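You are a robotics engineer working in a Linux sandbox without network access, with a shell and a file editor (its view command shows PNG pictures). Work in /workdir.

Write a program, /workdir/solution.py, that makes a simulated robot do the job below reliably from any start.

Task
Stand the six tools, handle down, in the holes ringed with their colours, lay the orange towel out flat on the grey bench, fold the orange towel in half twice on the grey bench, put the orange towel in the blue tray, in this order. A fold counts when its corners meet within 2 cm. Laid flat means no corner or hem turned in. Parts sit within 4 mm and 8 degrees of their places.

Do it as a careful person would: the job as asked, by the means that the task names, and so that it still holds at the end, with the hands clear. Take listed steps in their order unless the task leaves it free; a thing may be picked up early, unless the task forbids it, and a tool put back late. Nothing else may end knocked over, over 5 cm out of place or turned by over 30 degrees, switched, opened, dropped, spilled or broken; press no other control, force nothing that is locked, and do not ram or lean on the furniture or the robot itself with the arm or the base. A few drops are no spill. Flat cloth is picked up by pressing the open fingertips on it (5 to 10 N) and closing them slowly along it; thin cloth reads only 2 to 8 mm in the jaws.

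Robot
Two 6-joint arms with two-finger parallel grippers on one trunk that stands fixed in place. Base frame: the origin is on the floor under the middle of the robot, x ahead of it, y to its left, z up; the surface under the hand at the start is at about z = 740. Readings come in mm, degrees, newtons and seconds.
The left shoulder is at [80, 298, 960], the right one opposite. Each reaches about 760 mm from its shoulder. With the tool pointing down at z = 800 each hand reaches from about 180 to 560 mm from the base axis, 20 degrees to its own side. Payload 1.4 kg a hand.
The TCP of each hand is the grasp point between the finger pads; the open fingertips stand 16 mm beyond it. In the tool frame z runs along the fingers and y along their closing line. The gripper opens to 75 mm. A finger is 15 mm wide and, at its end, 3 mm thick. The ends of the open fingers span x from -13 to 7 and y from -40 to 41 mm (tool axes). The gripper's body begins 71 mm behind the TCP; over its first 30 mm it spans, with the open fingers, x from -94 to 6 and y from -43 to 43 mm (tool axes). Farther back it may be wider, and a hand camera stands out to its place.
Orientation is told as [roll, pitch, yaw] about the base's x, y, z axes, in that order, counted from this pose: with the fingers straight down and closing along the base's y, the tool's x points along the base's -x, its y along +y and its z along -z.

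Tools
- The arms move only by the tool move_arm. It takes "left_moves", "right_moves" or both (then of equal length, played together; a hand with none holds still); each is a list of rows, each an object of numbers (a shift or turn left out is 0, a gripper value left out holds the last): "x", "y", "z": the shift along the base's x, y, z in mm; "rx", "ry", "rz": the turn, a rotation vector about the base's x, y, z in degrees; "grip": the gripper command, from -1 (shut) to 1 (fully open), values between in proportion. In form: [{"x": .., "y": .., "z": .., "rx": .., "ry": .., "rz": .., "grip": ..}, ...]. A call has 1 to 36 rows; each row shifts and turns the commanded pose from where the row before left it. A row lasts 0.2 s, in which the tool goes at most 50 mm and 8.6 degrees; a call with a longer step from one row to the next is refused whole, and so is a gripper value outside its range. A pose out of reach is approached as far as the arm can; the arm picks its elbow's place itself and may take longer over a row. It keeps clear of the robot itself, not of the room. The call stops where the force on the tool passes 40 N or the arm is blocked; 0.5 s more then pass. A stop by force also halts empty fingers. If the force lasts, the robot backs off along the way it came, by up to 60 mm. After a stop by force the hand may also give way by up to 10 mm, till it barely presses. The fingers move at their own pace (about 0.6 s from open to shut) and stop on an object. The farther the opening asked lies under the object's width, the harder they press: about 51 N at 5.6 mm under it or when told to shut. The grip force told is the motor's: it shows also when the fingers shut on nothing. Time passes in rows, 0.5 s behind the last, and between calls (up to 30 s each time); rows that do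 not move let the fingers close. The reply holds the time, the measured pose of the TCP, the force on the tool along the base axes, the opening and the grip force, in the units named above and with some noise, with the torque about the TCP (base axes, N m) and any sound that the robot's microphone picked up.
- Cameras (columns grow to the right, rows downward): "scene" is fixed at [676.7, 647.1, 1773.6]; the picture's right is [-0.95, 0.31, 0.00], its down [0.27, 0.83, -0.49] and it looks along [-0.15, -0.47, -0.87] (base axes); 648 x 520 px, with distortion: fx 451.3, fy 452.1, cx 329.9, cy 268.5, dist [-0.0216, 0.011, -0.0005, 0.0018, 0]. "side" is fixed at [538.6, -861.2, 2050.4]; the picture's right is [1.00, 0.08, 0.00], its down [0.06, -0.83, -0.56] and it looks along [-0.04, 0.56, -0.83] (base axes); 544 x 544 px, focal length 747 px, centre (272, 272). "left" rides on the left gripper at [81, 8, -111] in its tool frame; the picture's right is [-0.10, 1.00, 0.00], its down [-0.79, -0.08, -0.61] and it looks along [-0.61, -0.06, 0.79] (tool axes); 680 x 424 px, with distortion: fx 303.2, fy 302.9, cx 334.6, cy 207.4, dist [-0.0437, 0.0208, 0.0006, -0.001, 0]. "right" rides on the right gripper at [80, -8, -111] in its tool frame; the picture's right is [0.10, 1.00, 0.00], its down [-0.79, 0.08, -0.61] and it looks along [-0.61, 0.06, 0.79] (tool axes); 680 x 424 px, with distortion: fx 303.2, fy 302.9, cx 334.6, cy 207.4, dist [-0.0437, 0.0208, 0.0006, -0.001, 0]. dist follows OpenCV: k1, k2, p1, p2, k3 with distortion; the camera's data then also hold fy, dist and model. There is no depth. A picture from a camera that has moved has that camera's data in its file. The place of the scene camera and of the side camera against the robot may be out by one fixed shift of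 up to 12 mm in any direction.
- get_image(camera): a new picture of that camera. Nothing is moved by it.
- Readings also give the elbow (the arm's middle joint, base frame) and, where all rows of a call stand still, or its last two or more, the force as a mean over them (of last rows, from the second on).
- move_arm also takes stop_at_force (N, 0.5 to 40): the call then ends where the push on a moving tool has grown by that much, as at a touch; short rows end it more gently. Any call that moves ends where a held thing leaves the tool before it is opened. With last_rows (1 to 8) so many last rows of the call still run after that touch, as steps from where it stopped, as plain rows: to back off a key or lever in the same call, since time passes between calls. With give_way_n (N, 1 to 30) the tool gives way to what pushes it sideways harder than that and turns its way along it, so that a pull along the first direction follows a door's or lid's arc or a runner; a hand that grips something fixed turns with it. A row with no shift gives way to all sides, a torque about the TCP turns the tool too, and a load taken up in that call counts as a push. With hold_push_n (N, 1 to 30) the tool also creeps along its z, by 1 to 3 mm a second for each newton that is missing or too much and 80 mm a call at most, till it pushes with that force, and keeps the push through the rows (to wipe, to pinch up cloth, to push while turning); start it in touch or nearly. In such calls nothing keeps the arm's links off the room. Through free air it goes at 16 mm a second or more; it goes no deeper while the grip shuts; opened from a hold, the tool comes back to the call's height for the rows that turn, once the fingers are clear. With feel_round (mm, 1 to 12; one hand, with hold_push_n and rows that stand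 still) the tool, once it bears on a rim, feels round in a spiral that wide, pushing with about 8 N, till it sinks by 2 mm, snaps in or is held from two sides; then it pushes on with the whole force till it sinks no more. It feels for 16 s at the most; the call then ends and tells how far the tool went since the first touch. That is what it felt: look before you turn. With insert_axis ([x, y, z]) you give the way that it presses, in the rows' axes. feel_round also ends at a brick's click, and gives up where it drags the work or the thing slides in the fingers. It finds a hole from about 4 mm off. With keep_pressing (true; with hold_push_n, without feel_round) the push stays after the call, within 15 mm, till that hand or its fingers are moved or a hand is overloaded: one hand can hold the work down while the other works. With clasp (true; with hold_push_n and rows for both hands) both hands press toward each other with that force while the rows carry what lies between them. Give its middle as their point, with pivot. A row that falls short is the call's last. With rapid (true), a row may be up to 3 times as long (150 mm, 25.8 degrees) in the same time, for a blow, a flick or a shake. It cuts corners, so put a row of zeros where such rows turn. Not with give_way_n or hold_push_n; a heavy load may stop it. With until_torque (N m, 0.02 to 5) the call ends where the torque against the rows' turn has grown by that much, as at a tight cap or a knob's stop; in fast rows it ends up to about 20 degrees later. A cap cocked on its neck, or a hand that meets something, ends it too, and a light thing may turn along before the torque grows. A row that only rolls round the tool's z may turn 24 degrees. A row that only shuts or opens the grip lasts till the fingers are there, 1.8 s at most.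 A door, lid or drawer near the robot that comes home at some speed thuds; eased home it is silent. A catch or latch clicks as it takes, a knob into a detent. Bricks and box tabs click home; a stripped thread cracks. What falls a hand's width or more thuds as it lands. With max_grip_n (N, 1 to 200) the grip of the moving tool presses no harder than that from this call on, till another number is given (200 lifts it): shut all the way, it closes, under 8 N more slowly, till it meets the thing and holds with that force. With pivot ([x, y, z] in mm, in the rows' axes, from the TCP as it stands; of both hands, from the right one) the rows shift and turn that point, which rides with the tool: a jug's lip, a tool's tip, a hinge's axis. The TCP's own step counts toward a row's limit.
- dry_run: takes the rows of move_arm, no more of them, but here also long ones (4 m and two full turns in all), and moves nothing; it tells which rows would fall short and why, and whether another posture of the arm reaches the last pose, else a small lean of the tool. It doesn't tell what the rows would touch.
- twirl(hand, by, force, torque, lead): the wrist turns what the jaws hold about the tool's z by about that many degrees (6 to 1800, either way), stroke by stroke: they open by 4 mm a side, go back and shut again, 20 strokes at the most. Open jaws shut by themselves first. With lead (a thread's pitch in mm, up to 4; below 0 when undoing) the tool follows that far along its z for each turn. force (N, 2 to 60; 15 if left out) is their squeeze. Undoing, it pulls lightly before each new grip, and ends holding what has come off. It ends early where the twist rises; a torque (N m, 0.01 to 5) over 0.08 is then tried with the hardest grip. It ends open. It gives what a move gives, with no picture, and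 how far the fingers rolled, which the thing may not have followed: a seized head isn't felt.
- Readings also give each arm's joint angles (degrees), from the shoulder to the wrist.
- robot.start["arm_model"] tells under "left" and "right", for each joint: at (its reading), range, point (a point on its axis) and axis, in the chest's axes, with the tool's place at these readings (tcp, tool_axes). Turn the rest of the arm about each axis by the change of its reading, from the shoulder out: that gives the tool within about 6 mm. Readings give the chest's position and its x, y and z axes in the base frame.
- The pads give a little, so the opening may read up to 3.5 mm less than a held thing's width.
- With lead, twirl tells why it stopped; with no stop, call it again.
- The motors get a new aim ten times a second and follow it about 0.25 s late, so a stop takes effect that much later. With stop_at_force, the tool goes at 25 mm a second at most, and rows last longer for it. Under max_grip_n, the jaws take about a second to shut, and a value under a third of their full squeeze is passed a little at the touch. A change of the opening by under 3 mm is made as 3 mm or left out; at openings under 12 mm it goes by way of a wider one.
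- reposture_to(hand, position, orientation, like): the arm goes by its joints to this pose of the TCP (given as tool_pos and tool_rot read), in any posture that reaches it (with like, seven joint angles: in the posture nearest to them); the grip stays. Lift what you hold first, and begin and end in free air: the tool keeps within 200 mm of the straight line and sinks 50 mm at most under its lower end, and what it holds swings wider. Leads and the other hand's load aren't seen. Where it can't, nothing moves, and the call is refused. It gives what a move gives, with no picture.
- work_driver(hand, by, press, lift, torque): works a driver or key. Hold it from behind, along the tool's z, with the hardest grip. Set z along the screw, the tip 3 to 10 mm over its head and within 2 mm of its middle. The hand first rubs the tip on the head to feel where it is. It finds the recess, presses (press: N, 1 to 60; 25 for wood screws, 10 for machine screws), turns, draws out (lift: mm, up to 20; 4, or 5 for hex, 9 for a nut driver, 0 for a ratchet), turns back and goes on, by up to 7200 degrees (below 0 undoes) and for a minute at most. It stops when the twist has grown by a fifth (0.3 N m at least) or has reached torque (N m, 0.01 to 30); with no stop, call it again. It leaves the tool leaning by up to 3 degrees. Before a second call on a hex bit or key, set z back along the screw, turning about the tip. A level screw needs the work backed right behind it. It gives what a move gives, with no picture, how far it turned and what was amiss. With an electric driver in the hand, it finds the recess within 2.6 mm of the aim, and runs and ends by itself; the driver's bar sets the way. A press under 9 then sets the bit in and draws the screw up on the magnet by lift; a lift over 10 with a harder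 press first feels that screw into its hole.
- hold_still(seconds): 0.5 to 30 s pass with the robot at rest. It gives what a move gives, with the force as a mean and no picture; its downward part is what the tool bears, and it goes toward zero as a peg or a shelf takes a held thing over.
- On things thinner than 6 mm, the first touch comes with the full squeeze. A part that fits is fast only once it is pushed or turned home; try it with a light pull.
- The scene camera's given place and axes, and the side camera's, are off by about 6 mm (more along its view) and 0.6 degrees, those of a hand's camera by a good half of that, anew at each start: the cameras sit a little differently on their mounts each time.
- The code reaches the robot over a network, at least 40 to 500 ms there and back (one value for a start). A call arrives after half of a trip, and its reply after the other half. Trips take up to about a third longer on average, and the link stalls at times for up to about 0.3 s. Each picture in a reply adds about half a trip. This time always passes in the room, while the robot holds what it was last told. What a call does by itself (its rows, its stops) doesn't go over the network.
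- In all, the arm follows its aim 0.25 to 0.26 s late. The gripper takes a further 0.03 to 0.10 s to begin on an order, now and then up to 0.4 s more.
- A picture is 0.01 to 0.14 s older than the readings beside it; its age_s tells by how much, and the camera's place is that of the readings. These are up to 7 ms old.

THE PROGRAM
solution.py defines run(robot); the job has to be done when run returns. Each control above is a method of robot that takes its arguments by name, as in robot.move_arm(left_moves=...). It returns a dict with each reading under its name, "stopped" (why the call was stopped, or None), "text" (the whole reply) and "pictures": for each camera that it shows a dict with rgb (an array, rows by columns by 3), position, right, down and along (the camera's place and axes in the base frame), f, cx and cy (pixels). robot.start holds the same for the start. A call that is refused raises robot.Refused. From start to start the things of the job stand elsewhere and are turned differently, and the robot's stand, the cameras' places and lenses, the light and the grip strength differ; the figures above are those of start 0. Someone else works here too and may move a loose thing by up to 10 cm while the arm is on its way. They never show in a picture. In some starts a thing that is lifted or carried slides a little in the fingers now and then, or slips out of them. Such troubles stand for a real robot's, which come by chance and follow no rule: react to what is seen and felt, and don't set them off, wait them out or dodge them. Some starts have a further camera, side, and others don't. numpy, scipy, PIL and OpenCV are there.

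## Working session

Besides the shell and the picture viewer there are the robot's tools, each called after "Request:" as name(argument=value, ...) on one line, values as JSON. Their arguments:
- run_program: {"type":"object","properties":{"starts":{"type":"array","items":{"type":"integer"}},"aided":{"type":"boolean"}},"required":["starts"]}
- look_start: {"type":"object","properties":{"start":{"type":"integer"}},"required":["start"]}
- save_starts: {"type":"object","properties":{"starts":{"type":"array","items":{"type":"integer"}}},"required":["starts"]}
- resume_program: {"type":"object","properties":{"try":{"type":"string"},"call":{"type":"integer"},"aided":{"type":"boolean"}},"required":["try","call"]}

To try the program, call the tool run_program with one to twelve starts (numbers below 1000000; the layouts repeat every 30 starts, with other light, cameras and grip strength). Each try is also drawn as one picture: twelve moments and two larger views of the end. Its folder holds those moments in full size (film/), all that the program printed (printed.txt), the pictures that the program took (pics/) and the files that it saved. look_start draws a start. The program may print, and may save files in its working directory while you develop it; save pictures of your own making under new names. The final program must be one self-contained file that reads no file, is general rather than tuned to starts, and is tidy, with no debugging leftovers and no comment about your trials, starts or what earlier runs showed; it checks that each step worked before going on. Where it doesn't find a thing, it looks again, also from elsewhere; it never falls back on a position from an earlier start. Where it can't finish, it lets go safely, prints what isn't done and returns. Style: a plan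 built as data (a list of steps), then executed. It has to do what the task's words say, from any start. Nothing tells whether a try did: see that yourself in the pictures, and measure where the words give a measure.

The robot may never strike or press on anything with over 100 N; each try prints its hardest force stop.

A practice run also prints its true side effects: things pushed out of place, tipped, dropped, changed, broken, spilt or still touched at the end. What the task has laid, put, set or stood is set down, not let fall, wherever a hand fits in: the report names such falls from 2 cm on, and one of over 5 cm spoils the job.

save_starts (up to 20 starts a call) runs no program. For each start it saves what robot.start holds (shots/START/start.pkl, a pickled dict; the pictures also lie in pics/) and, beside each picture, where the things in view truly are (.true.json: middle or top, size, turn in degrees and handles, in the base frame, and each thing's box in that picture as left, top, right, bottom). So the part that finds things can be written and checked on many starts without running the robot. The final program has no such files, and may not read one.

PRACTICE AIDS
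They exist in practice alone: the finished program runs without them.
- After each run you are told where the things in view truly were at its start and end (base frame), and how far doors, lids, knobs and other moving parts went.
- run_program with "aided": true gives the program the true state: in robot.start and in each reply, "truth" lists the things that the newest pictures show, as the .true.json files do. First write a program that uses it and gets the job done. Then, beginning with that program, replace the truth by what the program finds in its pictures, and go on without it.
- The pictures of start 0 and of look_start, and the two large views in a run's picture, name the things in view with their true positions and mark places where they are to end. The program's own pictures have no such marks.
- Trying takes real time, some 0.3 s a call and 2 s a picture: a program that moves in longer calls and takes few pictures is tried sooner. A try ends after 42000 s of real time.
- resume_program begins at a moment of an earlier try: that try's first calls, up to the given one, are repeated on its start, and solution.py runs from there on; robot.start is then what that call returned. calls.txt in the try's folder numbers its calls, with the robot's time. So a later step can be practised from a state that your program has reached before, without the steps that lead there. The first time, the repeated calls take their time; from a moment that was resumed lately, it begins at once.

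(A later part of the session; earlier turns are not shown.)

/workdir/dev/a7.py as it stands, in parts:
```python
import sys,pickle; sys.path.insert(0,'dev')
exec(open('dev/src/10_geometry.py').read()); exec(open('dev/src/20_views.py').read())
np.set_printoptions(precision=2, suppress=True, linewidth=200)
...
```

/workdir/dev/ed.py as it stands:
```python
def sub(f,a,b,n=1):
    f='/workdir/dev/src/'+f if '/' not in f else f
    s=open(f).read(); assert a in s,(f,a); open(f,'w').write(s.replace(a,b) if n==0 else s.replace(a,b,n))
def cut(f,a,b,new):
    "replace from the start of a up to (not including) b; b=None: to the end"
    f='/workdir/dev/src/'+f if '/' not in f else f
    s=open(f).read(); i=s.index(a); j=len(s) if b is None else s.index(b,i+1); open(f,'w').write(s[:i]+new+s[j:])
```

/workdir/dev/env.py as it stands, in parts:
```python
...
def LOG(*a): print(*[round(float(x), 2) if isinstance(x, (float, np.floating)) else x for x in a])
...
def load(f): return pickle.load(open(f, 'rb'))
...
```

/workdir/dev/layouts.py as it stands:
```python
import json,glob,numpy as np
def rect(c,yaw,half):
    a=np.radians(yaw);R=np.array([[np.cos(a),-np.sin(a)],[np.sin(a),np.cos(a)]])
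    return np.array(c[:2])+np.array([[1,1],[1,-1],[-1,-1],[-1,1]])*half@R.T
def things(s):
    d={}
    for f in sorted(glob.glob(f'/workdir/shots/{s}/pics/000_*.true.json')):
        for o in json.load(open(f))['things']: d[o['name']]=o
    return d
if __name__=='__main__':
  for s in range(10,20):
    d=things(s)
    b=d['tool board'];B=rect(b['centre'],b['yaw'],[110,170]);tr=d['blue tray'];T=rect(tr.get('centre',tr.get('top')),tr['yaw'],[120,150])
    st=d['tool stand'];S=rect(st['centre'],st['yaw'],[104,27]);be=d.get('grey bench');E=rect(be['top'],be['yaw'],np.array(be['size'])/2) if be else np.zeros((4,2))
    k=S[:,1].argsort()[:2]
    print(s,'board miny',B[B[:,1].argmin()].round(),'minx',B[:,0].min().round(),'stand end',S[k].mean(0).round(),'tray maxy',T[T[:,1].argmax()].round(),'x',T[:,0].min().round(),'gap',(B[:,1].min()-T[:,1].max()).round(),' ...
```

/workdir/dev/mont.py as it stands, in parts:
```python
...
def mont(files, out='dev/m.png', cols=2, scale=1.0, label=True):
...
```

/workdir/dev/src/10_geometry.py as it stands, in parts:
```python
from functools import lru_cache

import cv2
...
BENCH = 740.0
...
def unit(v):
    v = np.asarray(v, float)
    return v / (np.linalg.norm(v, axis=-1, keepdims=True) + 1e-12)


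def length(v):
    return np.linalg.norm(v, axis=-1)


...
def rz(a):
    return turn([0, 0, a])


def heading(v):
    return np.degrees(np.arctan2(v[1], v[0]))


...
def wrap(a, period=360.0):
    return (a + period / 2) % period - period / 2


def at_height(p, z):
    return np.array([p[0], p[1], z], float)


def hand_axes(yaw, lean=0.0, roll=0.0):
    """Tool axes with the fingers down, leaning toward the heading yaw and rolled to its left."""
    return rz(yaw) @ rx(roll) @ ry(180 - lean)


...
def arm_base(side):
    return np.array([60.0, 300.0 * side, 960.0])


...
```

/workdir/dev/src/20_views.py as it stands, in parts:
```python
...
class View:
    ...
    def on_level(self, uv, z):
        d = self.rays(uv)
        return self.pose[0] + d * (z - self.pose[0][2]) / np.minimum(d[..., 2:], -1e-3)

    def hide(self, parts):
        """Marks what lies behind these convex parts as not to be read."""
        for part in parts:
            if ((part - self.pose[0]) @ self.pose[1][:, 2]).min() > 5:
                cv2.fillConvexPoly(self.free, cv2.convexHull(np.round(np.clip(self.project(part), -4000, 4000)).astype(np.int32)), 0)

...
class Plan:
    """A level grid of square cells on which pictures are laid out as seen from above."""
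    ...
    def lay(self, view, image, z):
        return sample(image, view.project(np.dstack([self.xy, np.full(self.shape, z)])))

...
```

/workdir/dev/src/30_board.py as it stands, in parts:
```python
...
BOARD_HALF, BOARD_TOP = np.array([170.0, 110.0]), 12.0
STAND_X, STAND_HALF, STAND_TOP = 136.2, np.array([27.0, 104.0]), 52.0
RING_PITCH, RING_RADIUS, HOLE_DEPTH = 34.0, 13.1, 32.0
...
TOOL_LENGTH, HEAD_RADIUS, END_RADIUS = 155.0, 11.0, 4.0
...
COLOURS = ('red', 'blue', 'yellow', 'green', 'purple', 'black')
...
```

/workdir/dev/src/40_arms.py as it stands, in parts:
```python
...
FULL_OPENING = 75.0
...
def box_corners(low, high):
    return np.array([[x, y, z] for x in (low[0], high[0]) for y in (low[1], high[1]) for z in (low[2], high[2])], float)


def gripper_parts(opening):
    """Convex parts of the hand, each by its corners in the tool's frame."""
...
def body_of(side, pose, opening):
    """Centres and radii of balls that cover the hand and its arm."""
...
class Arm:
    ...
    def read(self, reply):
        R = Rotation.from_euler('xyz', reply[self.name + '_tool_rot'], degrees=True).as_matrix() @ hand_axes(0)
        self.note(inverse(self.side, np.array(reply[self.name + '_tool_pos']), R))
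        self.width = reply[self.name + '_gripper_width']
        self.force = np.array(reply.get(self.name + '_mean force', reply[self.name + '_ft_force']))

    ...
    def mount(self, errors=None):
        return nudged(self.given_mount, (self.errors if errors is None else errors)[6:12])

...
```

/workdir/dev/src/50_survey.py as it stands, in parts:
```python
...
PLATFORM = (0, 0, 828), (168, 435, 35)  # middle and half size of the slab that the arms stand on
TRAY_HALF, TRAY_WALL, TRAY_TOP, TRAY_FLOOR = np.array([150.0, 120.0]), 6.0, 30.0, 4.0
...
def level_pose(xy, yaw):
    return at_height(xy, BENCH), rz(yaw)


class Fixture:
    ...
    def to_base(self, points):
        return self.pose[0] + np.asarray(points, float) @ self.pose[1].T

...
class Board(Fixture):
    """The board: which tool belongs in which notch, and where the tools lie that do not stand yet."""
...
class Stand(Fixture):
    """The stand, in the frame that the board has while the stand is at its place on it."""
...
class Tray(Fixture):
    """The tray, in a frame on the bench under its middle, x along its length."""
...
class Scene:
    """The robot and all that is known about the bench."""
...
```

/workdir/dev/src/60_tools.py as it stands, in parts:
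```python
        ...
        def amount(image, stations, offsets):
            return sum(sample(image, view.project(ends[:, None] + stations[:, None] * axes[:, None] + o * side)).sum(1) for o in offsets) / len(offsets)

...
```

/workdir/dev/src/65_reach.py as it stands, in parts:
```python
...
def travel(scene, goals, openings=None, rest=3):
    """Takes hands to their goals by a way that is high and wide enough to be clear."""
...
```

View /workdir/dev/m.png

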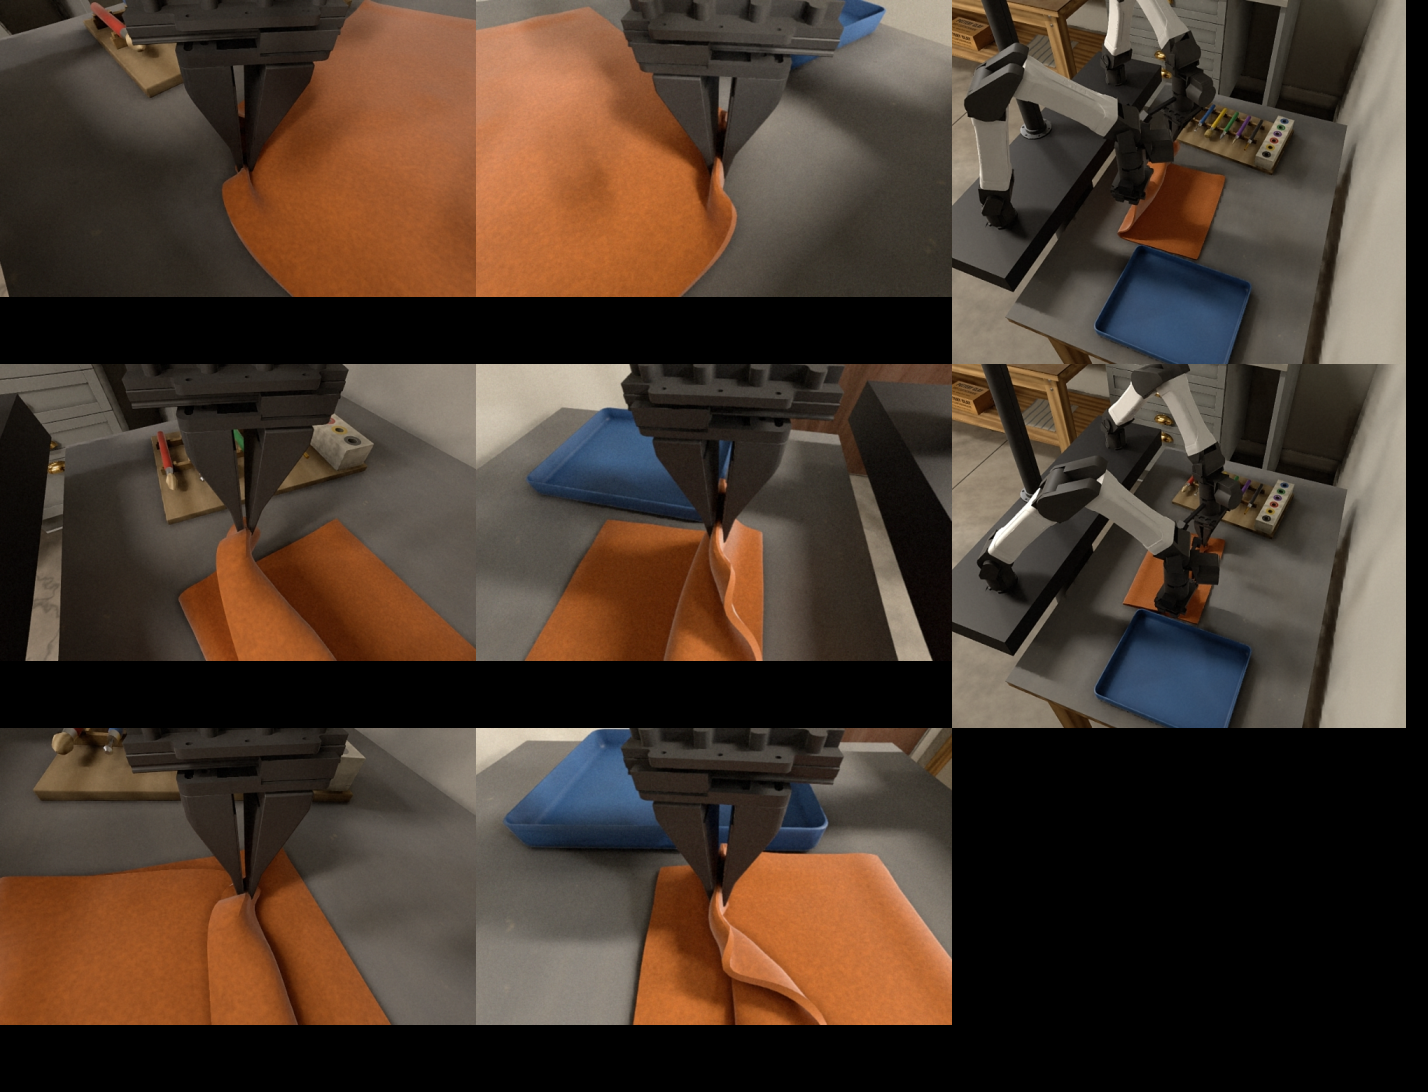

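```bash
cd /workdir; for r in 012 022 029 033 044; do echo == $r; grep "carry\|trail\|diagonal" runs/${r}_start6/log.txt | head -5 | cut -c1-420; done; grep -h "SNAP" runs/011_start6/log.txt | cut -c1-200; sed -n 1,30p dev/src/30_board.py; cat dev/mont.py dev/ed.py
```

```text
== 012
  93.0 #56 SNAP 2 trail [[500, 26, 743], [416, -141, 742], [411, -214, 1006], [430, -193, 743]] 0.26 1016.0 {}
 122.8 #70 SNAP 5 diagonal [[459, 192, 1065], [443, 40, 849], [443, -261, 1060], [484, -106, 824]] 0.21 1080.0 {}
 122.8 #70 checkpoint diagonal
== 022
 159.2 #91    carry {'l': [(70, 72, 24, 167)], 'r': [(70, 80, 32, 171)]}
 161.5 #92    carry {'l': [(70, 48, 13, 164), (66, 32, 25, 171), (62, 16, 18, 173), (58, 0, 14, 155), (54, 0, 35, 110), (50, 0, 45, 66), (45, 0, 40, 35)], 'r': [(70, 56, 25, 172), (75, 32, 10, 160), (80, 16, 14, 166), (85, 0, 12, 137), (90, 0, 33, 71), (95, 0, 51, 59), (100, 0, 42, 47)]}
 171.0 #94    carry {'l': [(45, 0, 43, 75)], 'r': [(100, 0, 46, 66)]}
 194.8 #105    carry {'l': [(45, 0, 41, 39), (50, 0, 37, 91), (55, 0, 23, 111), (60, 8, 15, 160), (70, 0, 17, 121), (85, 0, 7, 160)], 'r': [(-45, 0, 43, 51), (-50, 0, 40, 87), (-55, 0, 23, 116), (-60, 8, 14, 160), (-70, 0, 20, 121), (-85, 0, 10, 110)]}
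 200.7 #109    carry {'l': [(78, 0, 15, 142), (85, 0, 8, 111), (80, 0, 15, 51)], 'r': [(-92, 0, 12, 76), (-100, 0, 10, 44), (-95, 15, 9, 10)]}
== 029
 187.4 #106    carry {'l': '-85/14/31/51 -85/14/7/59 -67/14/12/48 -50/14/15/41', 'r': '95/13/24/51 95/18/16/58 115/28/30/48 134/39/15/42'}
 193.1 #109    carry {'l': '-50/14/24/44 -50/14/40/51 -50/14/53/54 -50/14/56/38 -50/14/55/13', 'r': '133/32/15/44 130/14/12/51 130/14/11/54 130/14/9/41 130/14/8/21'}
 199.7 #111    carry {'l': '-49/14/54/51', 'r': '130/14/7/51'}
 215.9 #121    carry {'l': '-135/19/10/32 -136/21/9/32 -114/24/16/24 -91/26/24/47', 'r': '45/24/48/32 44/21/47/32 67/22/36/24 91/26/26/47'}
 221.6 #124    carry {'l': '-90/21/14/35 -90/22/41/35 -90/22/59/35 -90/22/50/35', 'r': '90/22/17/35 90/22/42/35 90/22/53/35 90/22/44/35'}
== 033
 193.2 #109    carry {'l': '-29/14/27/13 -8/14/28/12', 'r': '139/34/16/13 147/39/16/12'}
 196.6 #110    carry {'l': '-7/21/39/23 -7/21/42/26 -8/14/38/17 -8/14/45/19 -8/14/48/8 -6/8/47/14', 'r': '146/34/16/23 145/32/15/26 143/17/8/17 143/3/8/21 127/14/13/50 127/14/10/28'}
 203.7 #112    carry {'l': '-7/8/34/19', 'r': '128/14/9/19'}
== 044
 219.5 #124    carry {'l': '-96/20/42/22 -96/21/48/24', 'r': '83/20/28/22 83/21/38/24'}
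 222.4 #127    carry {'l': '-96/20/43/29 -93/25/25/29 -93/25/22/29', 'r': '83/21/48/29 80/25/36/29 80/25/37/29'}
 227.8 #133    carry {'l': '-93/25/9/29 -95/25/23/35 -95/25/10/35', 'r': '80/25/30/29 80/25/24/35 80/25/14/35'}
  56.5 #31 SNAP 1 start [[385, 69, 743], [453, -39, 745], [578, -75, 747], [444, 84, 764]] 0.3 806.0 {}
  60.9 #33 SNAP 2 hover [[385, 69, 743], [453, -39, 745], [578, -75, 747], [444, 84, 764]] 0.3 806.0 {}
  70.6 #39 SNAP 3 shut [[384, 69, 743], [453, -39, 745], [564, -62, 742], [453, 82, 760]] 0.31 806.0 {}
  72.8 #41 SNAP 4 lifted [[384, 69, 743], [453, -39, 744], [566, -72, 807], [453, 83, 760]] 0.31 813.0 {}
  82.2 #46 SNAP 5 hang [[484, 36, 743], [479, -58, 828], [452, -16, 1182], [499, -11, 911]] 0.1 1194.0 {}


# ---------------------------------------------------------------- the tool board
# The board's frame lies on the bench under its middle, x toward the stand, y toward the handles' ends.

BOARD_HALF, BOARD_TOP = np.array([170.0, 110.0]), 12.0
STAND_X, STAND_HALF, STAND_TOP = 136.2, np.array([27.0, 104.0]), 52.0
RING_PITCH, RING_RADIUS, HOLE_DEPTH = 34.0, 13.1, 32.0
NOTCH_X, NOTCH_Z = -149.8 + 43.0 * np.arange(6), 30.4
HANDLE_RADIUS, HANDLE_LENGTH, HANDLE_END_Y = 6.5, 110.0, 80.0
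TOOL_LENGTH, HEAD_RADIUS, END_RADIUS = 155.0, 11.0, 4.0
RAIL_Y, RAIL_TOP = (-12.0, 60.0), 28.0
# Direction in Lab space in which each colour stands out from wood, stone and bench.
CONTRAST = {'red': (0, 1, 0), 'yellow': (0.2, 0, 1), 'green': (0, -1, 0), 'blue': (0, 0, -1), 'purple': (0, 0.6, -0.8),
            'black': (-0.6, 0, -0.8), 'wood': (0, 0, 1), 'stone': (1, 0, 0)}
COLOURS = ('red', 'blue', 'yellow', 'green', 'purple', 'black')


def hole_place(index):
    return np.array([STAND_X, (index - 2.5) * RING_PITCH, STAND_TOP])


def board_outline(grow=0.0):
    return np.array([[-1, -1, 0], [1, -1, 0], [1, 1, 0], [-1, 1, 0]]) * np.append(BOARD_HALF + grow, 0)


class Outline:
    """Model edges: points, tangents, the direction into the thing, and its colour contrast."""

    def __init__(self):
import sys, cv2, numpy as np
def mont(files, out='dev/m.png', cols=2, scale=1.0, label=True):
    ims = []
    for f in files:
        im = cv2.imread(f) if isinstance(f, str) else f
        im = cv2.resize(im, None, fx=scale, fy=scale, interpolation=cv2.INTER_CUBIC if scale > 1 else cv2.INTER_AREA)
        if label and isinstance(f, str):
            cv2.putText(im, f.split('/')[-1][:-4], (4, 16), 0, 0.5, (0, 255, 255), 1)
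        ims.append(im)
    H = max(i.shape[0] for i in ims); W = max(i.shape[1] for i in ims)
    rows = (len(ims) + cols - 1) // cols
    o = np.zeros((rows * H, cols * W, 3), np.uint8)
    for k, i in enumerate(ims):
        o[k // cols * H:k // cols * H + i.shape[0], k % cols * W:k % cols * W + i.shape[1]] = i
    cv2.imwrite(out, o)
if __name__ == '__main__':
    mont(sys.argv[3:], cols=int(sys.argv[1]), scale=float(sys.argv[2]))
def sub(f,a,b,n=1):
    f='/workdir/dev/src/'+f if '/' not in f else f
    s=open(f).read(); assert a in s,(f,a); open(f,'w').write(s.replace(a,b) if n==0 else s.replace(a,b,n))
def cut(f,a,b,new):
    "replace from the start of a up to (not including) b; b=None: to the end"
    f='/workdir/dev/src/'+f if '/' not in f else f
    s=open(f).read(); i=s.index(a); j=len(s) if b is None else s.index(b,i+1); open(f,'w').write(s[:i]+new+s[j:])
```

```bash
cd /workdir; cat > dev/src/68_finding.py <<'E'


# ---------------------------------------------------------------- finding the towel and the tray

WHOLE_BENCH = (130, -640), (900, 480)
BALL = np.vstack([box_corners(-np.ones(3), np.ones(3)) * 0.66, 1.15 * np.eye(3), -1.15 * np.eye(3)])


def disc(radius):
    return cv2.getStructuringElement(cv2.MORPH_ELLIPSE, (2 * int(radius) + 1,) * 2)


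def grown(mask, radius):
    return cv2.dilate(mask.astype(np.uint8), disc(radius)) > 0


def largest_patch(mask):
    count, labels, stats, _ = cv2.connectedComponentsWithStats(mask.astype(np.uint8))
    return labels == 1 + stats[1:, cv2.CC_STAT_AREA].argmax() if count > 1 else mask


def over_bench(view):
    """The pixels whose rays come down where the bench may be."""
    height, width = view.free.shape
    ground = view.on_level(4.0 * np.stack(np.meshgrid(np.arange(width // 4), np.arange(height // 4)), -1) + 2, BENCH)[..., :2]
    inside = ((ground > WHOLE_BENCH[0]) & (ground < WHOLE_BENCH[1])).all(-1)
    return cv2.resize(inside.astype(np.uint8), (width, height), interpolation=cv2.INTER_NEAREST) > 0


def patches_like(amount, shade, core):
    """The patches that have the core's shade and nearly its amount of colour, against what lies around it."""
    core = largest_patch(cv2.morphologyEx(core.astype(np.uint8), cv2.MORPH_OPEN, disc(2)) > 0)
    if core.sum() < 120:
        return np.zeros_like(core)
    full, around = np.median(amount[core]), np.percentile(amount[grown(core, 20) & ~grown(core, 4)], 35)
    mask = (amount > around + 0.36 * (full - around)) & (abs(shade - np.median(shade[core])) < 0.13)
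    mask = cv2.morphologyEx(cv2.morphologyEx(mask.astype(np.uint8), cv2.MORPH_OPEN, disc(1)), cv2.MORPH_CLOSE, disc(2))
    _, labels = cv2.connectedComponents(mask)
    strong = np.bincount(labels[amount > 0.7 * full], minlength=labels.max() + 1)
    return (strong[labels] > 25) & (mask > 0)


def mark_things(view):
    """Notes in the view which pixels show the towel and which the tray."""
    red, green, blue = cv2.GaussianBlur(view.rgb.astype(np.float32), (0, 0), 0.7).transpose(2, 0, 1)
    warmth, redness = (red - blue) / (red + green + blue + 15), (red - green) / (red - blue + 1e-3)
    area = over_bench(view) & (view.free > 0)
    view.towel = patches_like(warmth, redness, area & (warmth > 0.27) & (abs(redness - 0.66) < 0.13))
    view.tray = patches_like(-warmth, 0.4 * redness, area & (warmth < -0.13) & (abs(redness - 0.45) < 0.25))


def look(scene, name):
    """A view with the towel and the tray marked in it, and all but the tray that may stand before them hidden."""
    view = scene.rig.look(name)
    middle, half = np.array(PLATFORM)
    parts = [box_corners((-60, y, 793), (middle[0] + half[0] + 6, y + 110, 868)) for y in range(-440, 440, 110)]
    for arm in scene.rig.arms.values():
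        centres, radii = body_of(arm.side, arm.pose, arm.width)
        balls = [centre + (radius + 8) * BALL for centre, radius in zip([arm_base(arm.side), *centres[:9]], [50, *radii[:9]])]
        parts += [np.vstack(pair) for pair in zip(balls, balls[1:])]
        if arm.name != name:
            hand = gripper_parts(arm.width) + [box_corners((-30, -10, -190), (90, 10, -125))]
            parts += [(arm.pose[0] + part[:, None] @ arm.pose[1].T + 7 * BALL).reshape(-1, 3) for part in hand]
    view.hide(parts)
    mark_things(view)
    view.hide([scene.board.to_base(box_corners((-174, -114, 0), (174, 114, BOARD_TOP + 2))), scene.board.to_base(box_corners((-174, -85, 0), (100, 85, 42))),
               scene.stand.to_base(box_corners((STAND_X - 31, -108, 0), (STAND_X + 31, 108, STAND_TOP + 3))),
               scene.stand.to_base(box_corners((STAND_X - 15, -100, 0), (STAND_X + 15, 100, STAND_TOP + TOOL_LENGTH - HOLE_DEPTH + 5)))])
    return view


def overview(scene, arms):
    """Views from the fixed cameras, and from these hands raised at their own sides."""
    middle = at_height(scene.workplace + [190, 0], BENCH)
    goals = {}
    for arm in arms:
        R = hand_axes(-62 * arm.side, 8)
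        goals[arm] = middle - 500 * R @ unit([-0.46, 0, 0.89]) - R @ arm.mount()[0], R
    travel(scene, goals, dict.fromkeys(arms, FULL_OPENING), rest=4)
    return [look(scene, name) for name in [arm.name for arm in arms] + list(scene.rig.fixed)]


def rim_of(view, mask, other):
    """Pixel places on the mask's outline where nothing else stands before it."""
    contours = cv2.findContours(mask.astype(np.uint8), cv2.RETR_EXTERNAL, cv2.CHAIN_APPROX_NONE)[0]
    uv = np.vstack([np.zeros((0, 2), int)] + [contour[::2, 0] for contour in contours])
    clear = cv2.erode(((view.free > 0) & ~other).astype(np.uint8), disc(3), borderValue=0)
    return uv[clear[uv[:, 1], uv[:, 0]] > 0] + 0.5


def rectangle(middle, yaw, half):
    """Corners, counter-clockwise from the one that is near and left at yaw 0."""
    return middle[:2] + np.array([[-1, 1], [-1, -1], [1, -1], [1, 1]]) * half @ rz(yaw)[:2, :2].T


def outside_sides(corners, points):
    """How far each point lies outside each side of a convex outline."""
    sides = unit(np.roll(corners, -1, 0) - corners)
    normals = sides[:, ::-1] * [1, -1]
    return points[..., :2] @ normals.T - (corners * normals).sum(1)


def fit_slab(rims, corners, heights, firmness):
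    """Fits the four corners of a slab that lies on the bench to its rims, given as pairs of a view and pixel places.

    heights gives its height at each side, and firmness how well it keeps its shape.
    Also tells what length of each side was seen, and how much of the rims near it agrees."""
    grounds = [np.vstack([view.on_level(uv, BENCH + z)[:, :2] for view, uv in rims if len(uv)] + [np.zeros((0, 2))]) for z in (1, 31)]
    first = corners - corners.mean(0)

    def misses(corners):
        low, high = (outside_sides(corners, ground) for ground in grounds)
        return np.minimum(low, low + (high - low) * (np.array(heights) - 1) / 30)

    def misfit(x, near, scale, guess):
        corners = x[3:].reshape(4, 2) + x[:2] + first @ rz(x[2])[:2, :2].T
        miss = misses(corners)[near].max(1) / scale
        return np.concatenate([np.sign(miss) * np.sqrt(np.log1p(miss ** 2)), (x[:3] - guess) / [25, 25, 8], x[3:] * firmness])

    x = np.concatenate([corners.mean(0), np.zeros(9)])
    guess = x[:3].copy()
    for scale in (10, 4, 2):
        near = abs(misses(corners).max(1)) < 4 * scale
        x = least_squares(misfit, x, args=(near, scale, guess), max_nfev=20).x
        corners = x[3:].reshape(4, 2) + x[:2] + first @ rz(x[2])[:2, :2].T
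    miss = misses(corners)
    agree = abs(miss.max(1)) < 6
    seen = [8.0 * len(np.unique(grounds[0][agree & (miss.argmax(1) == k)] @ unit(corners[(k + 1) % 4] - corners[k]) // 8)) for k in range(4)]
    return corners, np.array(seen), agree.sum() / max((abs(miss.max(1)) < 45).sum(), 1)


class Footprint:
    """Where on a level the views show a thing, and where they show that there is none of it."""

    def __init__(self, views, masks, z, low=WHOLE_BENCH[0], high=WHOLE_BENCH[1]):
        self.plan = plan = Plan(low, high, 2.0)
        shown = [plan.lay(view, mask.astype(np.float32), z) > 0.5 for view, mask in zip(views, masks)]
        clear = [plan.lay(view, view.free * ~grown(view.towel & ~mask, 2), z) > 0.99 for view, mask in zip(views, masks)]
        self.bare = np.any([c & ~s for c, s in zip(clear, shown)], 0)
        self.covered = np.any(shown, 0) & ~self.bare

    def box(self):
        """The least rectangle about the largest patch, or None."""
        cells = self.plan.xy[largest_patch(grown(self.covered, 8)) & self.covered]
        if len(cells) < 1000:
            return None
        middle, size, yaw = cv2.minAreaRect(cells.astype(np.float32))
        return rectangle(np.array(middle), wrap(yaw, 90), np.array(size if abs(wrap(yaw, 180)) < 45 else size[::-1]) / 2)

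    def tips(self):
        """The outline's tips, each as its place, the heading into the cloth, and how unlike a free square corner it is."""
        plan, rim = self.plan, self.covered & grown(self.bare, 1)
        filled = self.covered + 0.5 * (~self.covered & ~self.bare)
        near, far = (cv2.filter2D(filled, -1, disc(r / plan.cell) / disc(r / plan.cell).sum()) for r in (20, 46))
        share = np.where(rim, near + far, 9) / 2
        found = []
        while share.min() < 0.41 and len(found) < 8:
            cell = np.unravel_index(share.argmin(), share.shape)
            away = plan.xy - plan.xy[cell]
            distance = length(away)
            share[distance < 36] = 9
            inward = away[self.covered & (distance < 40)].mean(0)
            if self.covered[distance < 46].mean() > 0.09:
                found.append(Tip(at_height(plan.xy[cell], BENCH), heading(inward), abs(near[cell] - 0.27) + abs(far[cell] - 0.26)))
        return found


def towel_footprint(views, z=BENCH + 4):
    return Footprint(views, [view.towel for view in views], z)


def fit_towel(views, corners, heights, firmness=0.1):
    return fit_slab([(view, rim_of(view, view.towel, view.tray)) for view in views], corners, heights, firmness)


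def fit_tray(scene, views):
    """Takes the tray's place from the views if they show it; tells whether they do."""
    rims = [(view, rim_of(view, view.tray, view.towel)) for view in views]
    guesses = [(scene.tray.pose[0], scene.tray.yaw)] if scene.tray else []
    box = Footprint(views, [view.tray for view in views], BENCH + TRAY_TOP / 2).box()
    if box is not None:
        guesses += [(box.mean(0), heading(box[3] - box[0]) + quarter) for quarter in (0, 90)]
    for middle, yaw in guesses:
        corners, seen, share = fit_slab(rims, rectangle(middle, yaw, TRAY_HALF), [TRAY_TOP] * 4, 20.0)
        LOG('   tray', ''.join(view.name[0] for view in views), corners.mean(0), heading(corners[3] - corners[0]), seen, share)
        if share > 0.8 and seen[::2].sum() > 70 and seen[1::2].sum() > 70:
            scene.tray = Tray(level_pose(corners.mean(0), wrap(heading(corners[3] - corners[0]), 180)))
            return True
    return False
E
python3 - <<'E'
import sys; sys.path.insert(0,'/workdir/dev')
from ed import *
sub('10_geometry.py','from functools import lru_cache\n','from collections import namedtuple\nfrom functools import lru_cache\n')
sub('68_finding.py',"BALL = np","Tip = namedtuple('Tip', 'point inward flaw')\nBALL = np")
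E
cat > dev/f1.py <<'E'
exec(open('/workdir/dev/env.py').read())
from layouts import things
def scene_of(s):
    class R:
        start=load(f'/workdir/shots/{s}/start.pkl')
        def get_image(self,camera): return {'pictures':{camera:self.start['pictures'][camera]}}
    sc=Scene(R()); d=things(s); b=d['tool board']
    pose=level_pose(b['centre'],b['yaw']+90)
    sc.board=Board(pose,dict(zip(COLOURS,range(6)))); sc.board.lying={}; sc.stand=Stand(pose,dict(zip(COLOURS,range(6)))); sc.stand.filled=set(COLOURS)
    return sc,d
def tint(v):
    im=v.rgb[...,::-1].copy()
    im[v.free==0]=(im[v.free==0]*0.5+[60,0,60]).astype(np.uint8)
    for m,c in ((v.towel,(0,255,0)),(v.tray,(0,255,255))):
        cv2.drawContours(im,cv2.findContours(m.astype(np.uint8),cv2.RETR_LIST,1)[0],-1,c,1)
    return im
if __name__=='__main__':
    ims=[]
    for s in range(20):
        sc,d=scene_of(s); t=time.time()
        views=[look(sc,n) for n in ('scene','right')]
        L0=LOG; LOG=lambda *a:None
        ok=fit_tray(sc,views[:1]); LOG=L0
        tr=d['blue tray']; A=np.array(d['orange towel']['own_corners'][2])
        tips=sorted(towel_footprint(views[:1]).tips(),key=lambda t:t.flaw)
        print(s,ok and (sc.tray.pose[0]-tr.get('centre',tr.get('top')))[:2],ok and round(wrap(sc.tray.yaw-tr['yaw']-90,180),1),[((t.point-A)[:2].astype(int).tolist(),int(t.inward),round(float(t.flaw),2)) for t in tips[:3]],round(time.time()-t,1))
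        ims.append(tint(views[0]))
    mont(ims,'/workdir/dev/m.png',5,0.6)
E
cd dev; python3 f1.py
```

```text
0 [-2.  11.2] -0.7 [([-217, -407], -134, 0.05), ([-7, 11], 122, 0.11), ([-141, -23], 104, 0.11)] 0.4
1 [-5.  -3.1] 0.2 [([-86, -501], 117, 0.06), ([-46, -471], 87, 0.11), ([-84, -445], -122, 0.13)] 0.3
2 [  7.7 -21.4] -0.0 [([-150, 577], 46, 0.05), ([-50, 595], 93, 0.07), ([-96, 633], -98, 0.11)] 0.3
3 [-3.2  5.4] 0.2 [([-90, 29], 21, 0.03), ([-2, 7], 121, 0.09), ([-122, 257], -102, 0.1)] 0.3
4 [ 0.3 -3.9] 0.3 [([-120, 259], -103, 0.06), ([-120, 3], 128, 0.12), ([0, 1], 123, 0.14)] 0.3
5 False False [([-131, -63], 105, 0.08), ([9, -11], 122, 0.1), ([-171, -41], 33, 0.21)] 0.3
6 [-12.9  -5.4] 0.7 [([-132, -3], 134, 0.06), ([-8, 1], 126, 0.15), ([-170, -1], 61, 0.17)] 0.3
7 [  4.  -14.8] 0.1 [([-180, -419], -135, 0.03), ([-142, -51], 101, 0.11), ([0, -11], 118, 0.11)] 0.4
8 [-13.   -2.1] -0.1 [([-102, 22], 35, 0.07), ([-10, 2], 126, 0.08), ([-132, 0], 152, 0.13)] 0.3
9 [ 5.5 14.9] 0.3 [([-170, -393], -127, 0.13), ([84, -391], -108, 0.14), ([-318, -397], -57, 0.18)] 0.3
10 False False [([-144, -57], 105, 0.05), ([-12, 11], 113, 0.1), ([-126, 243], -90, 0.16)] 0.4
11 [10.8  2.1] -0.5 [([-209, -400], -137, 0.05), ([-135, -52], 103, 0.07), ([7, 0], 122, 0.11)] 0.3
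12 [-0.9 -8.7] 2.0 [([-182, -460], -136, 0.05), ([-138, -38], 113, 0.08), ([-4, -6], 121, 0.12)] 0.3
13 [-4.7  3.8] -0.4 [([-18, -449], 94, 0.1), ([-94, -431], -73, 0.14), ([50, -423], -174, 0.17)] 0.3
14 [  7.2 -13.1] 1.4 [([-138, -63], 100, 0.04), ([-190, -415], -144, 0.05), ([-140, 655], -157, 0.06)] 0.3
15 [-6.4  6.4] -0.6 [([-124, 259], -102, 0.05), ([-218, -397], -127, 0.07), ([-124, 9], 149, 0.09)] 0.4
16 [4.4 1.7] 0.3 [([-198, -408], -91, 0.07), ([6, 6], 123, 0.13), ([-38, -406], -92, 0.14)] 0.3
17 [ 17.  -25.3] 0.8 [([-128, -57], 100, 0.06), ([14, -19], 125, 0.12), ([-208, 79], 5, 0.17)] 0.3
18 [-1.3 15.8] 0.3 [([-252, -389], -118, 0.03), ([-120, 17], 131, 0.05), ([-162, -391], -48, 0.1)] 0.3
19 [14.1 -3.6] -0.5 [([-152, -409], -98, 0.02), ([-106, -3], 132, 0.04), ([-6, -413], -71, 0.1)] 0.3
```

View /workdir/dev/m.png

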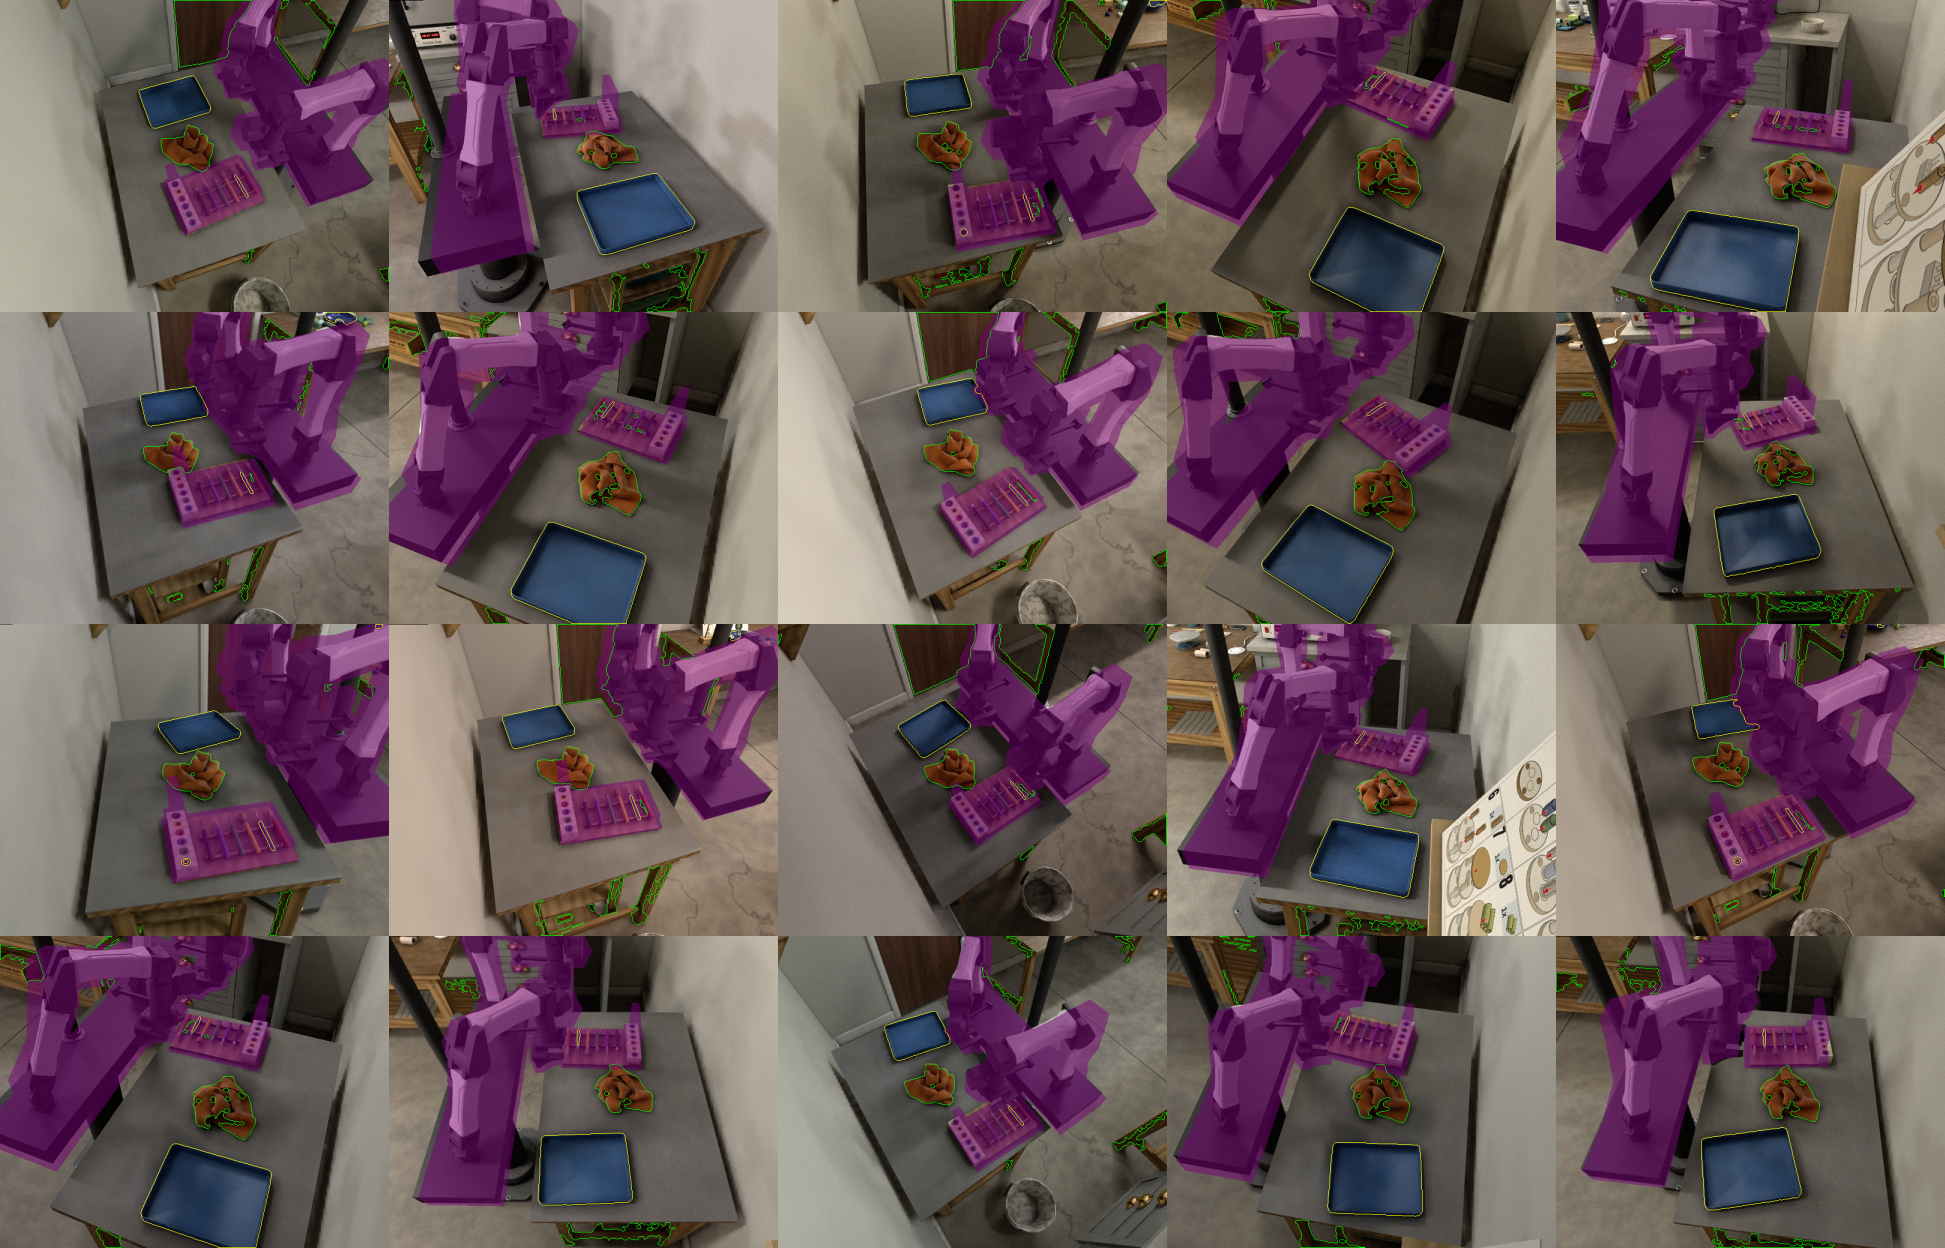

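```bash
cd /workdir/dev; python3 - <<'E'
from ed import *
cut('68_finding.py','def over_bench','def look(','''def over_area(view, low, high):
    """The pixels whose rays come down on this part of the bench."""
    height, width = view.free.shape
    ground = view.on_level(4.0 * np.stack(np.meshgrid(np.arange(width // 4), np.arange(height // 4)), -1) + 2, BENCH)[..., :2]
    inside = ((ground > low) & (ground < high)).all(-1)
    return (cv2.resize(inside.astype(np.uint8), (width, height), interpolation=cv2.INTER_NEAREST) > 0) & (view.free > 0)


def patches_like(core, amount, alike, area):
    """The patches that reach into the area and have nearly the core's amount of colour, against what lies around the core."""
    if core.sum() < 120:
        return np.zeros_like(core)
    full, around = np.median(amount[core]), np.percentile(amount[grown(core, 20) & ~grown(core, 4)], 35)
    mask = (amount > around + 0.36 * (full - around)) & alike
    mask = cv2.morphologyEx(cv2.morphologyEx(mask.astype(np.uint8), cv2.MORPH_OPEN, disc(1)), cv2.MORPH_CLOSE, disc(2))
    count, labels = cv2.connectedComponents(mask)
    strong = np.bincount(labels[area & (amount > 0.7 * full)], minlength=count)
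    return (strong[labels] > 25 + 0.03 * np.bincount(labels.ravel())[labels]) & (mask > 0)


def mark_things(view):
    """Notes in the view which pixels show the towel and which the tray."""
    red, green, blue = cv2.GaussianBlur(view.rgb.astype(np.float32), (0, 0), 0.7).transpose(2, 0, 1)
    warmth, redness = (red - blue) / (red + green + blue + 15), (red - green) / (red - blue + 1e-3)
    area = over_area(view, (190, -420), (820, 330))
    core = largest_patch(~grown(~(area & (warmth > 0.27) & (red > 45) & (abs(redness - 0.66) < 0.13)), 2))
    shade = np.median(redness[core]) if core.any() else 0
    view.towel = patches_like(core, warmth, (redness > shade - 0.11) & (redness < shade + 0.32), area)
    area = over_area(view, WHOLE_BENCH[0], (900, 100))
    view.tray = patches_like(largest_patch(area & (warmth < -0.13) & (abs(redness - 0.45) < 0.25)), -warmth, abs(redness - 0.45) < 0.5, area)


''')
sub('68_finding.py',"        self.covered = np.any(shown, 0) & ~self.bare\n","""        covered = np.any(shown, 0) & ~self.bare
        self.covered = covered & largest_patch(grown(covered & ~np.any([~c & ~s for c, s in zip(clear, shown)], 0) | covered, 5))
""")
sub('68_finding.py',"self.covered = covered & largest_patch(grown(covered & ~np.any([~c & ~s for c, s in zip(clear, shown)], 0) | covered, 5))","self.covered = covered & largest_patch(grown(covered, 8))")
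sub('68_finding.py',"cells = self.plan.xy[largest_patch(grown(self.covered, 8)) & self.covered]","cells = self.plan.xy[self.covered]")
sub('68_finding.py',"The least rectangle about the largest patch, or None.","The least rectangle about the thing, or None.")
sub('/workdir/dev/f1.py',"L0=LOG; LOG=lambda *a:None","L0=LOG; LOG=(lambda *a:None) if s not in (0,3,5,10) else LOG")
E
python3 f1.py | cut -c1-150
```

```text
   tray s [ 508.  -256.8] 2.3 [200. 240. 232. 280.] 0.88
0 [-2.  11.2] -0.7 [([-7, 11], 121, 0.11), ([-141, -23], 104, 0.12), ([-221, 111], 5, 0.2)] 0.5
1 [-5.  -3.1] 0.2 [([16, 97], -151, 0.18), ([-206, 67], 21, 0.19), ([-6, 1], 122, 0.2)] 0.3
2 [  7.7 -21.4] -0.0 [([-130, -63], 102, 0.05), ([6, -21], 118, 0.08), ([-210, 83], 6, 0.25)] 0.3
   tray s [ 560.8 -369.6] -1.75 [248. 184. 200. 304.] 1.0
3 [-3.2  5.4] 0.3 [([-2, 7], 121, 0.08), ([-122, 257], -102, 0.09), ([-124, 5], 116, 0.15)] 0.3
4 [ 0.3 -3.9] 0.3 [([-120, 259], -103, 0.06), ([-4, -1], 116, 0.14), ([-222, 127], 4, 0.16)] 0.3
   tray s [ 387.4 -331.4] -3.24 [  8.  88. 192. 280.] 0.71
   tray s [ 415.4 -364.1] 86.59 [  0. 200. 240.  16.] 0.74
5 False False [([-131, -63], 105, 0.08), ([9, -11], 122, 0.09), ([-169, -43], 35, 0.21)] 0.4
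6 [-12.9  -5.4] 0.7 [([-8, 1], 126, 0.14), ([-136, -5], 110, 0.21), ([-162, 237], -43, 0.21)] 0.3
7 [  4.  -14.8] 0.1 [([0, -11], 118, 0.1), ([-142, -51], 97, 0.1), ([-182, -25], 29, 0.19)] 0.3
8 [-12.9  -2.1] -0.1 [([-14, 0], 118, 0.1), ([-136, -2], 113, 0.18), ([-236, 120], 3, 0.21)] 0.3
9 [ 5.4 14.7] 0.3 [([-120, 13], 104, 0.15), ([8, 19], 124, 0.15), ([-208, 139], 6, 0.2)] 0.3
   tray s [ 411.4 -278.8] 17.64 [184.   0.  80. 280.] 0.55
   tray s [ 393.1 -316. ] 107.84 [  0.  24. 240. 184.] 0.69
10 False False [([-146, -57], 102, 0.06), ([-12, 11], 112, 0.08), ([-126, 243], -89, 0.15)] 0.4
11 [10.8  2.2] -0.6 [([-135, -52], 103, 0.06), ([7, 0], 120, 0.08), ([-177, -26], 29, 0.18)] 0.3
12 [-0.9 -9. ] 2.0 [([-4, -6], 121, 0.11), ([-144, -40], 99, 0.13), ([-222, 92], 4, 0.16)] 0.5
13 [-4.7  3.8] -0.4 [([-4, 1], 125, 0.16), ([-220, 117], 12, 0.18), ([-142, -5], 88, 0.2)] 0.3
14 [  7.3 -12.7] 1.3 [([-138, -63], 99, 0.04), ([6, -11], 124, 0.11), ([-176, -41], 36, 0.19)] 0.3
15 [-6.4  6.4] -0.6 [([-124, 259], -102, 0.05), ([-6, 7], 120, 0.12), ([-226, 129], 3, 0.17)] 0.3
16 [4.4 1.7] 0.3 [([6, 6], 123, 0.13), ([-118, 0], 110, 0.2), ([-208, 118], 8, 0.21)] 0.3
17 [ 17.  -25.3] 0.8 [([14, -19], 125, 0.11), ([-130, -55], 97, 0.12), ([-206, 81], 5, 0.23)] 0.2
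18 [-1.3 15.8] 0.3 [([-2, 19], 121, 0.12), ([-122, 17], 113, 0.18), ([-220, 141], 2, 0.19)] 0.2
19 [14.1 -3.6] -0.5 [([18, -3], 118, 0.13), ([-196, 115], 8, 0.19), ([-132, -3], 67, 0.19)] 0.3
```

```bash
cd /workdir/dev; cat > f2.py <<'E'
exec(open('/workdir/dev/f1.py').read().split("if __name__")[0])
out=[]
for s in range(0,20):
  sc,d=scene_of(s); tr=d['blue tray']
  for n in ('scene','side','right'):
    if n not in sc.rig.robot.start['pictures']: continue
    v=look(sc,n); uv=rim_of(v,v.tray,v.towel)
    if len(uv)<100: continue
    c=np.array(tr.get('centre',tr.get('top'))[:2],float)
    g=[v.on_level(uv,BENCH+z) for z in (1,30)]
    def f(x):
        q=rectangle(c+x[:2],tr['yaw']+90+x[2],TRAY_HALF+x[3])
        return np.minimum(outside_sides(q,g[0])+x[4],outside_sides(q,g[1])).max(1)
    r=least_squares(f,np.zeros(5),loss='cauchy',f_scale=2)
    out.append(np.append(r.x[3:],np.median(abs(r.fun))))
    if s<6 or s==10: print(s,n,r.x,np.median(abs(r.fun)).round(1))
print(np.median(out,0),np.std(out,0))
E
python3 f2.py; cd ..; python3 - <<'E'
import cv2,pickle,sys
exec(open('/workdir/dev/env.py').read())
v=load('/workdir/runs/024_start6/d003_down.pkl')[2]
im=cv2.rotate(v.rgb[...,::-1],cv2.ROTATE_180)[20:230,0:560]
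cv2.imwrite('/workdir/dev/m.png',cv2.resize(im,None,fx=2,fy=2,interpolation=cv2.INTER_CUBIC))
E
```

```text
0 scene [ -7.    5.6  -0.4 -10.4 -14.2] 0.9
0 side [-9.5 22.2 -0.   6.5 12. ] 1.0
0 right [-11.6  11.1  -1.8  -3.2   4.3] 0.4
1 scene [  2.1   4.3   0.2  -7.1 -14.5] 1.0
1 side [-8.4  3.6 -0.7  0.2  7.6] 1.1
1 right [-17.1  18.5  -2.3   5.6  17. ] 0.8
2 scene [  7.7 -17.7  -0.4   1.1   6. ] 1.2
2 side [-1.4 -3.2  0.3  1.3  4.6] 0.5
2 right [-4.7  3.1  3.2 -9.9 -1.6] 0.8
3 scene [-3.2  4.3  0.3  1.4  2.3] 0.5
3 side [  5.7 -10.7  -0.1   2.1   3.9] 0.9
3 right [ -6.4   1.3  -0.6 -10.9 -16.2] 1.3
4 scene [-0.3 -3.3  0.4 -1.2 -1.6] 0.9
4 side [ -5.9 -22.4  -0.3  -3.5  -5.5] 1.0
4 right [ 7.5 25.1  0.5  2.4 13.6] 0.4
5 scene [19.2 -9.   1.4 -2.8  2.9] 1.2
5 side [2.5 0.4 0.1 2.6 7.2] 0.5
5 right [-25.4  29.6   0.8 -26.1 -20.9] 0.7
10 scene [-14.6   1.7   0.1 -24.1 -34.9] 1.2
10 side [ 4.5  0.7 -0.2  1.   4.3] 0.6
10 right [ -6.3 -19.7   2.9 -16.5 -19.5] 0.6
[0.6 4.3 0.8] [ 7.5 10.8  0.3]
```

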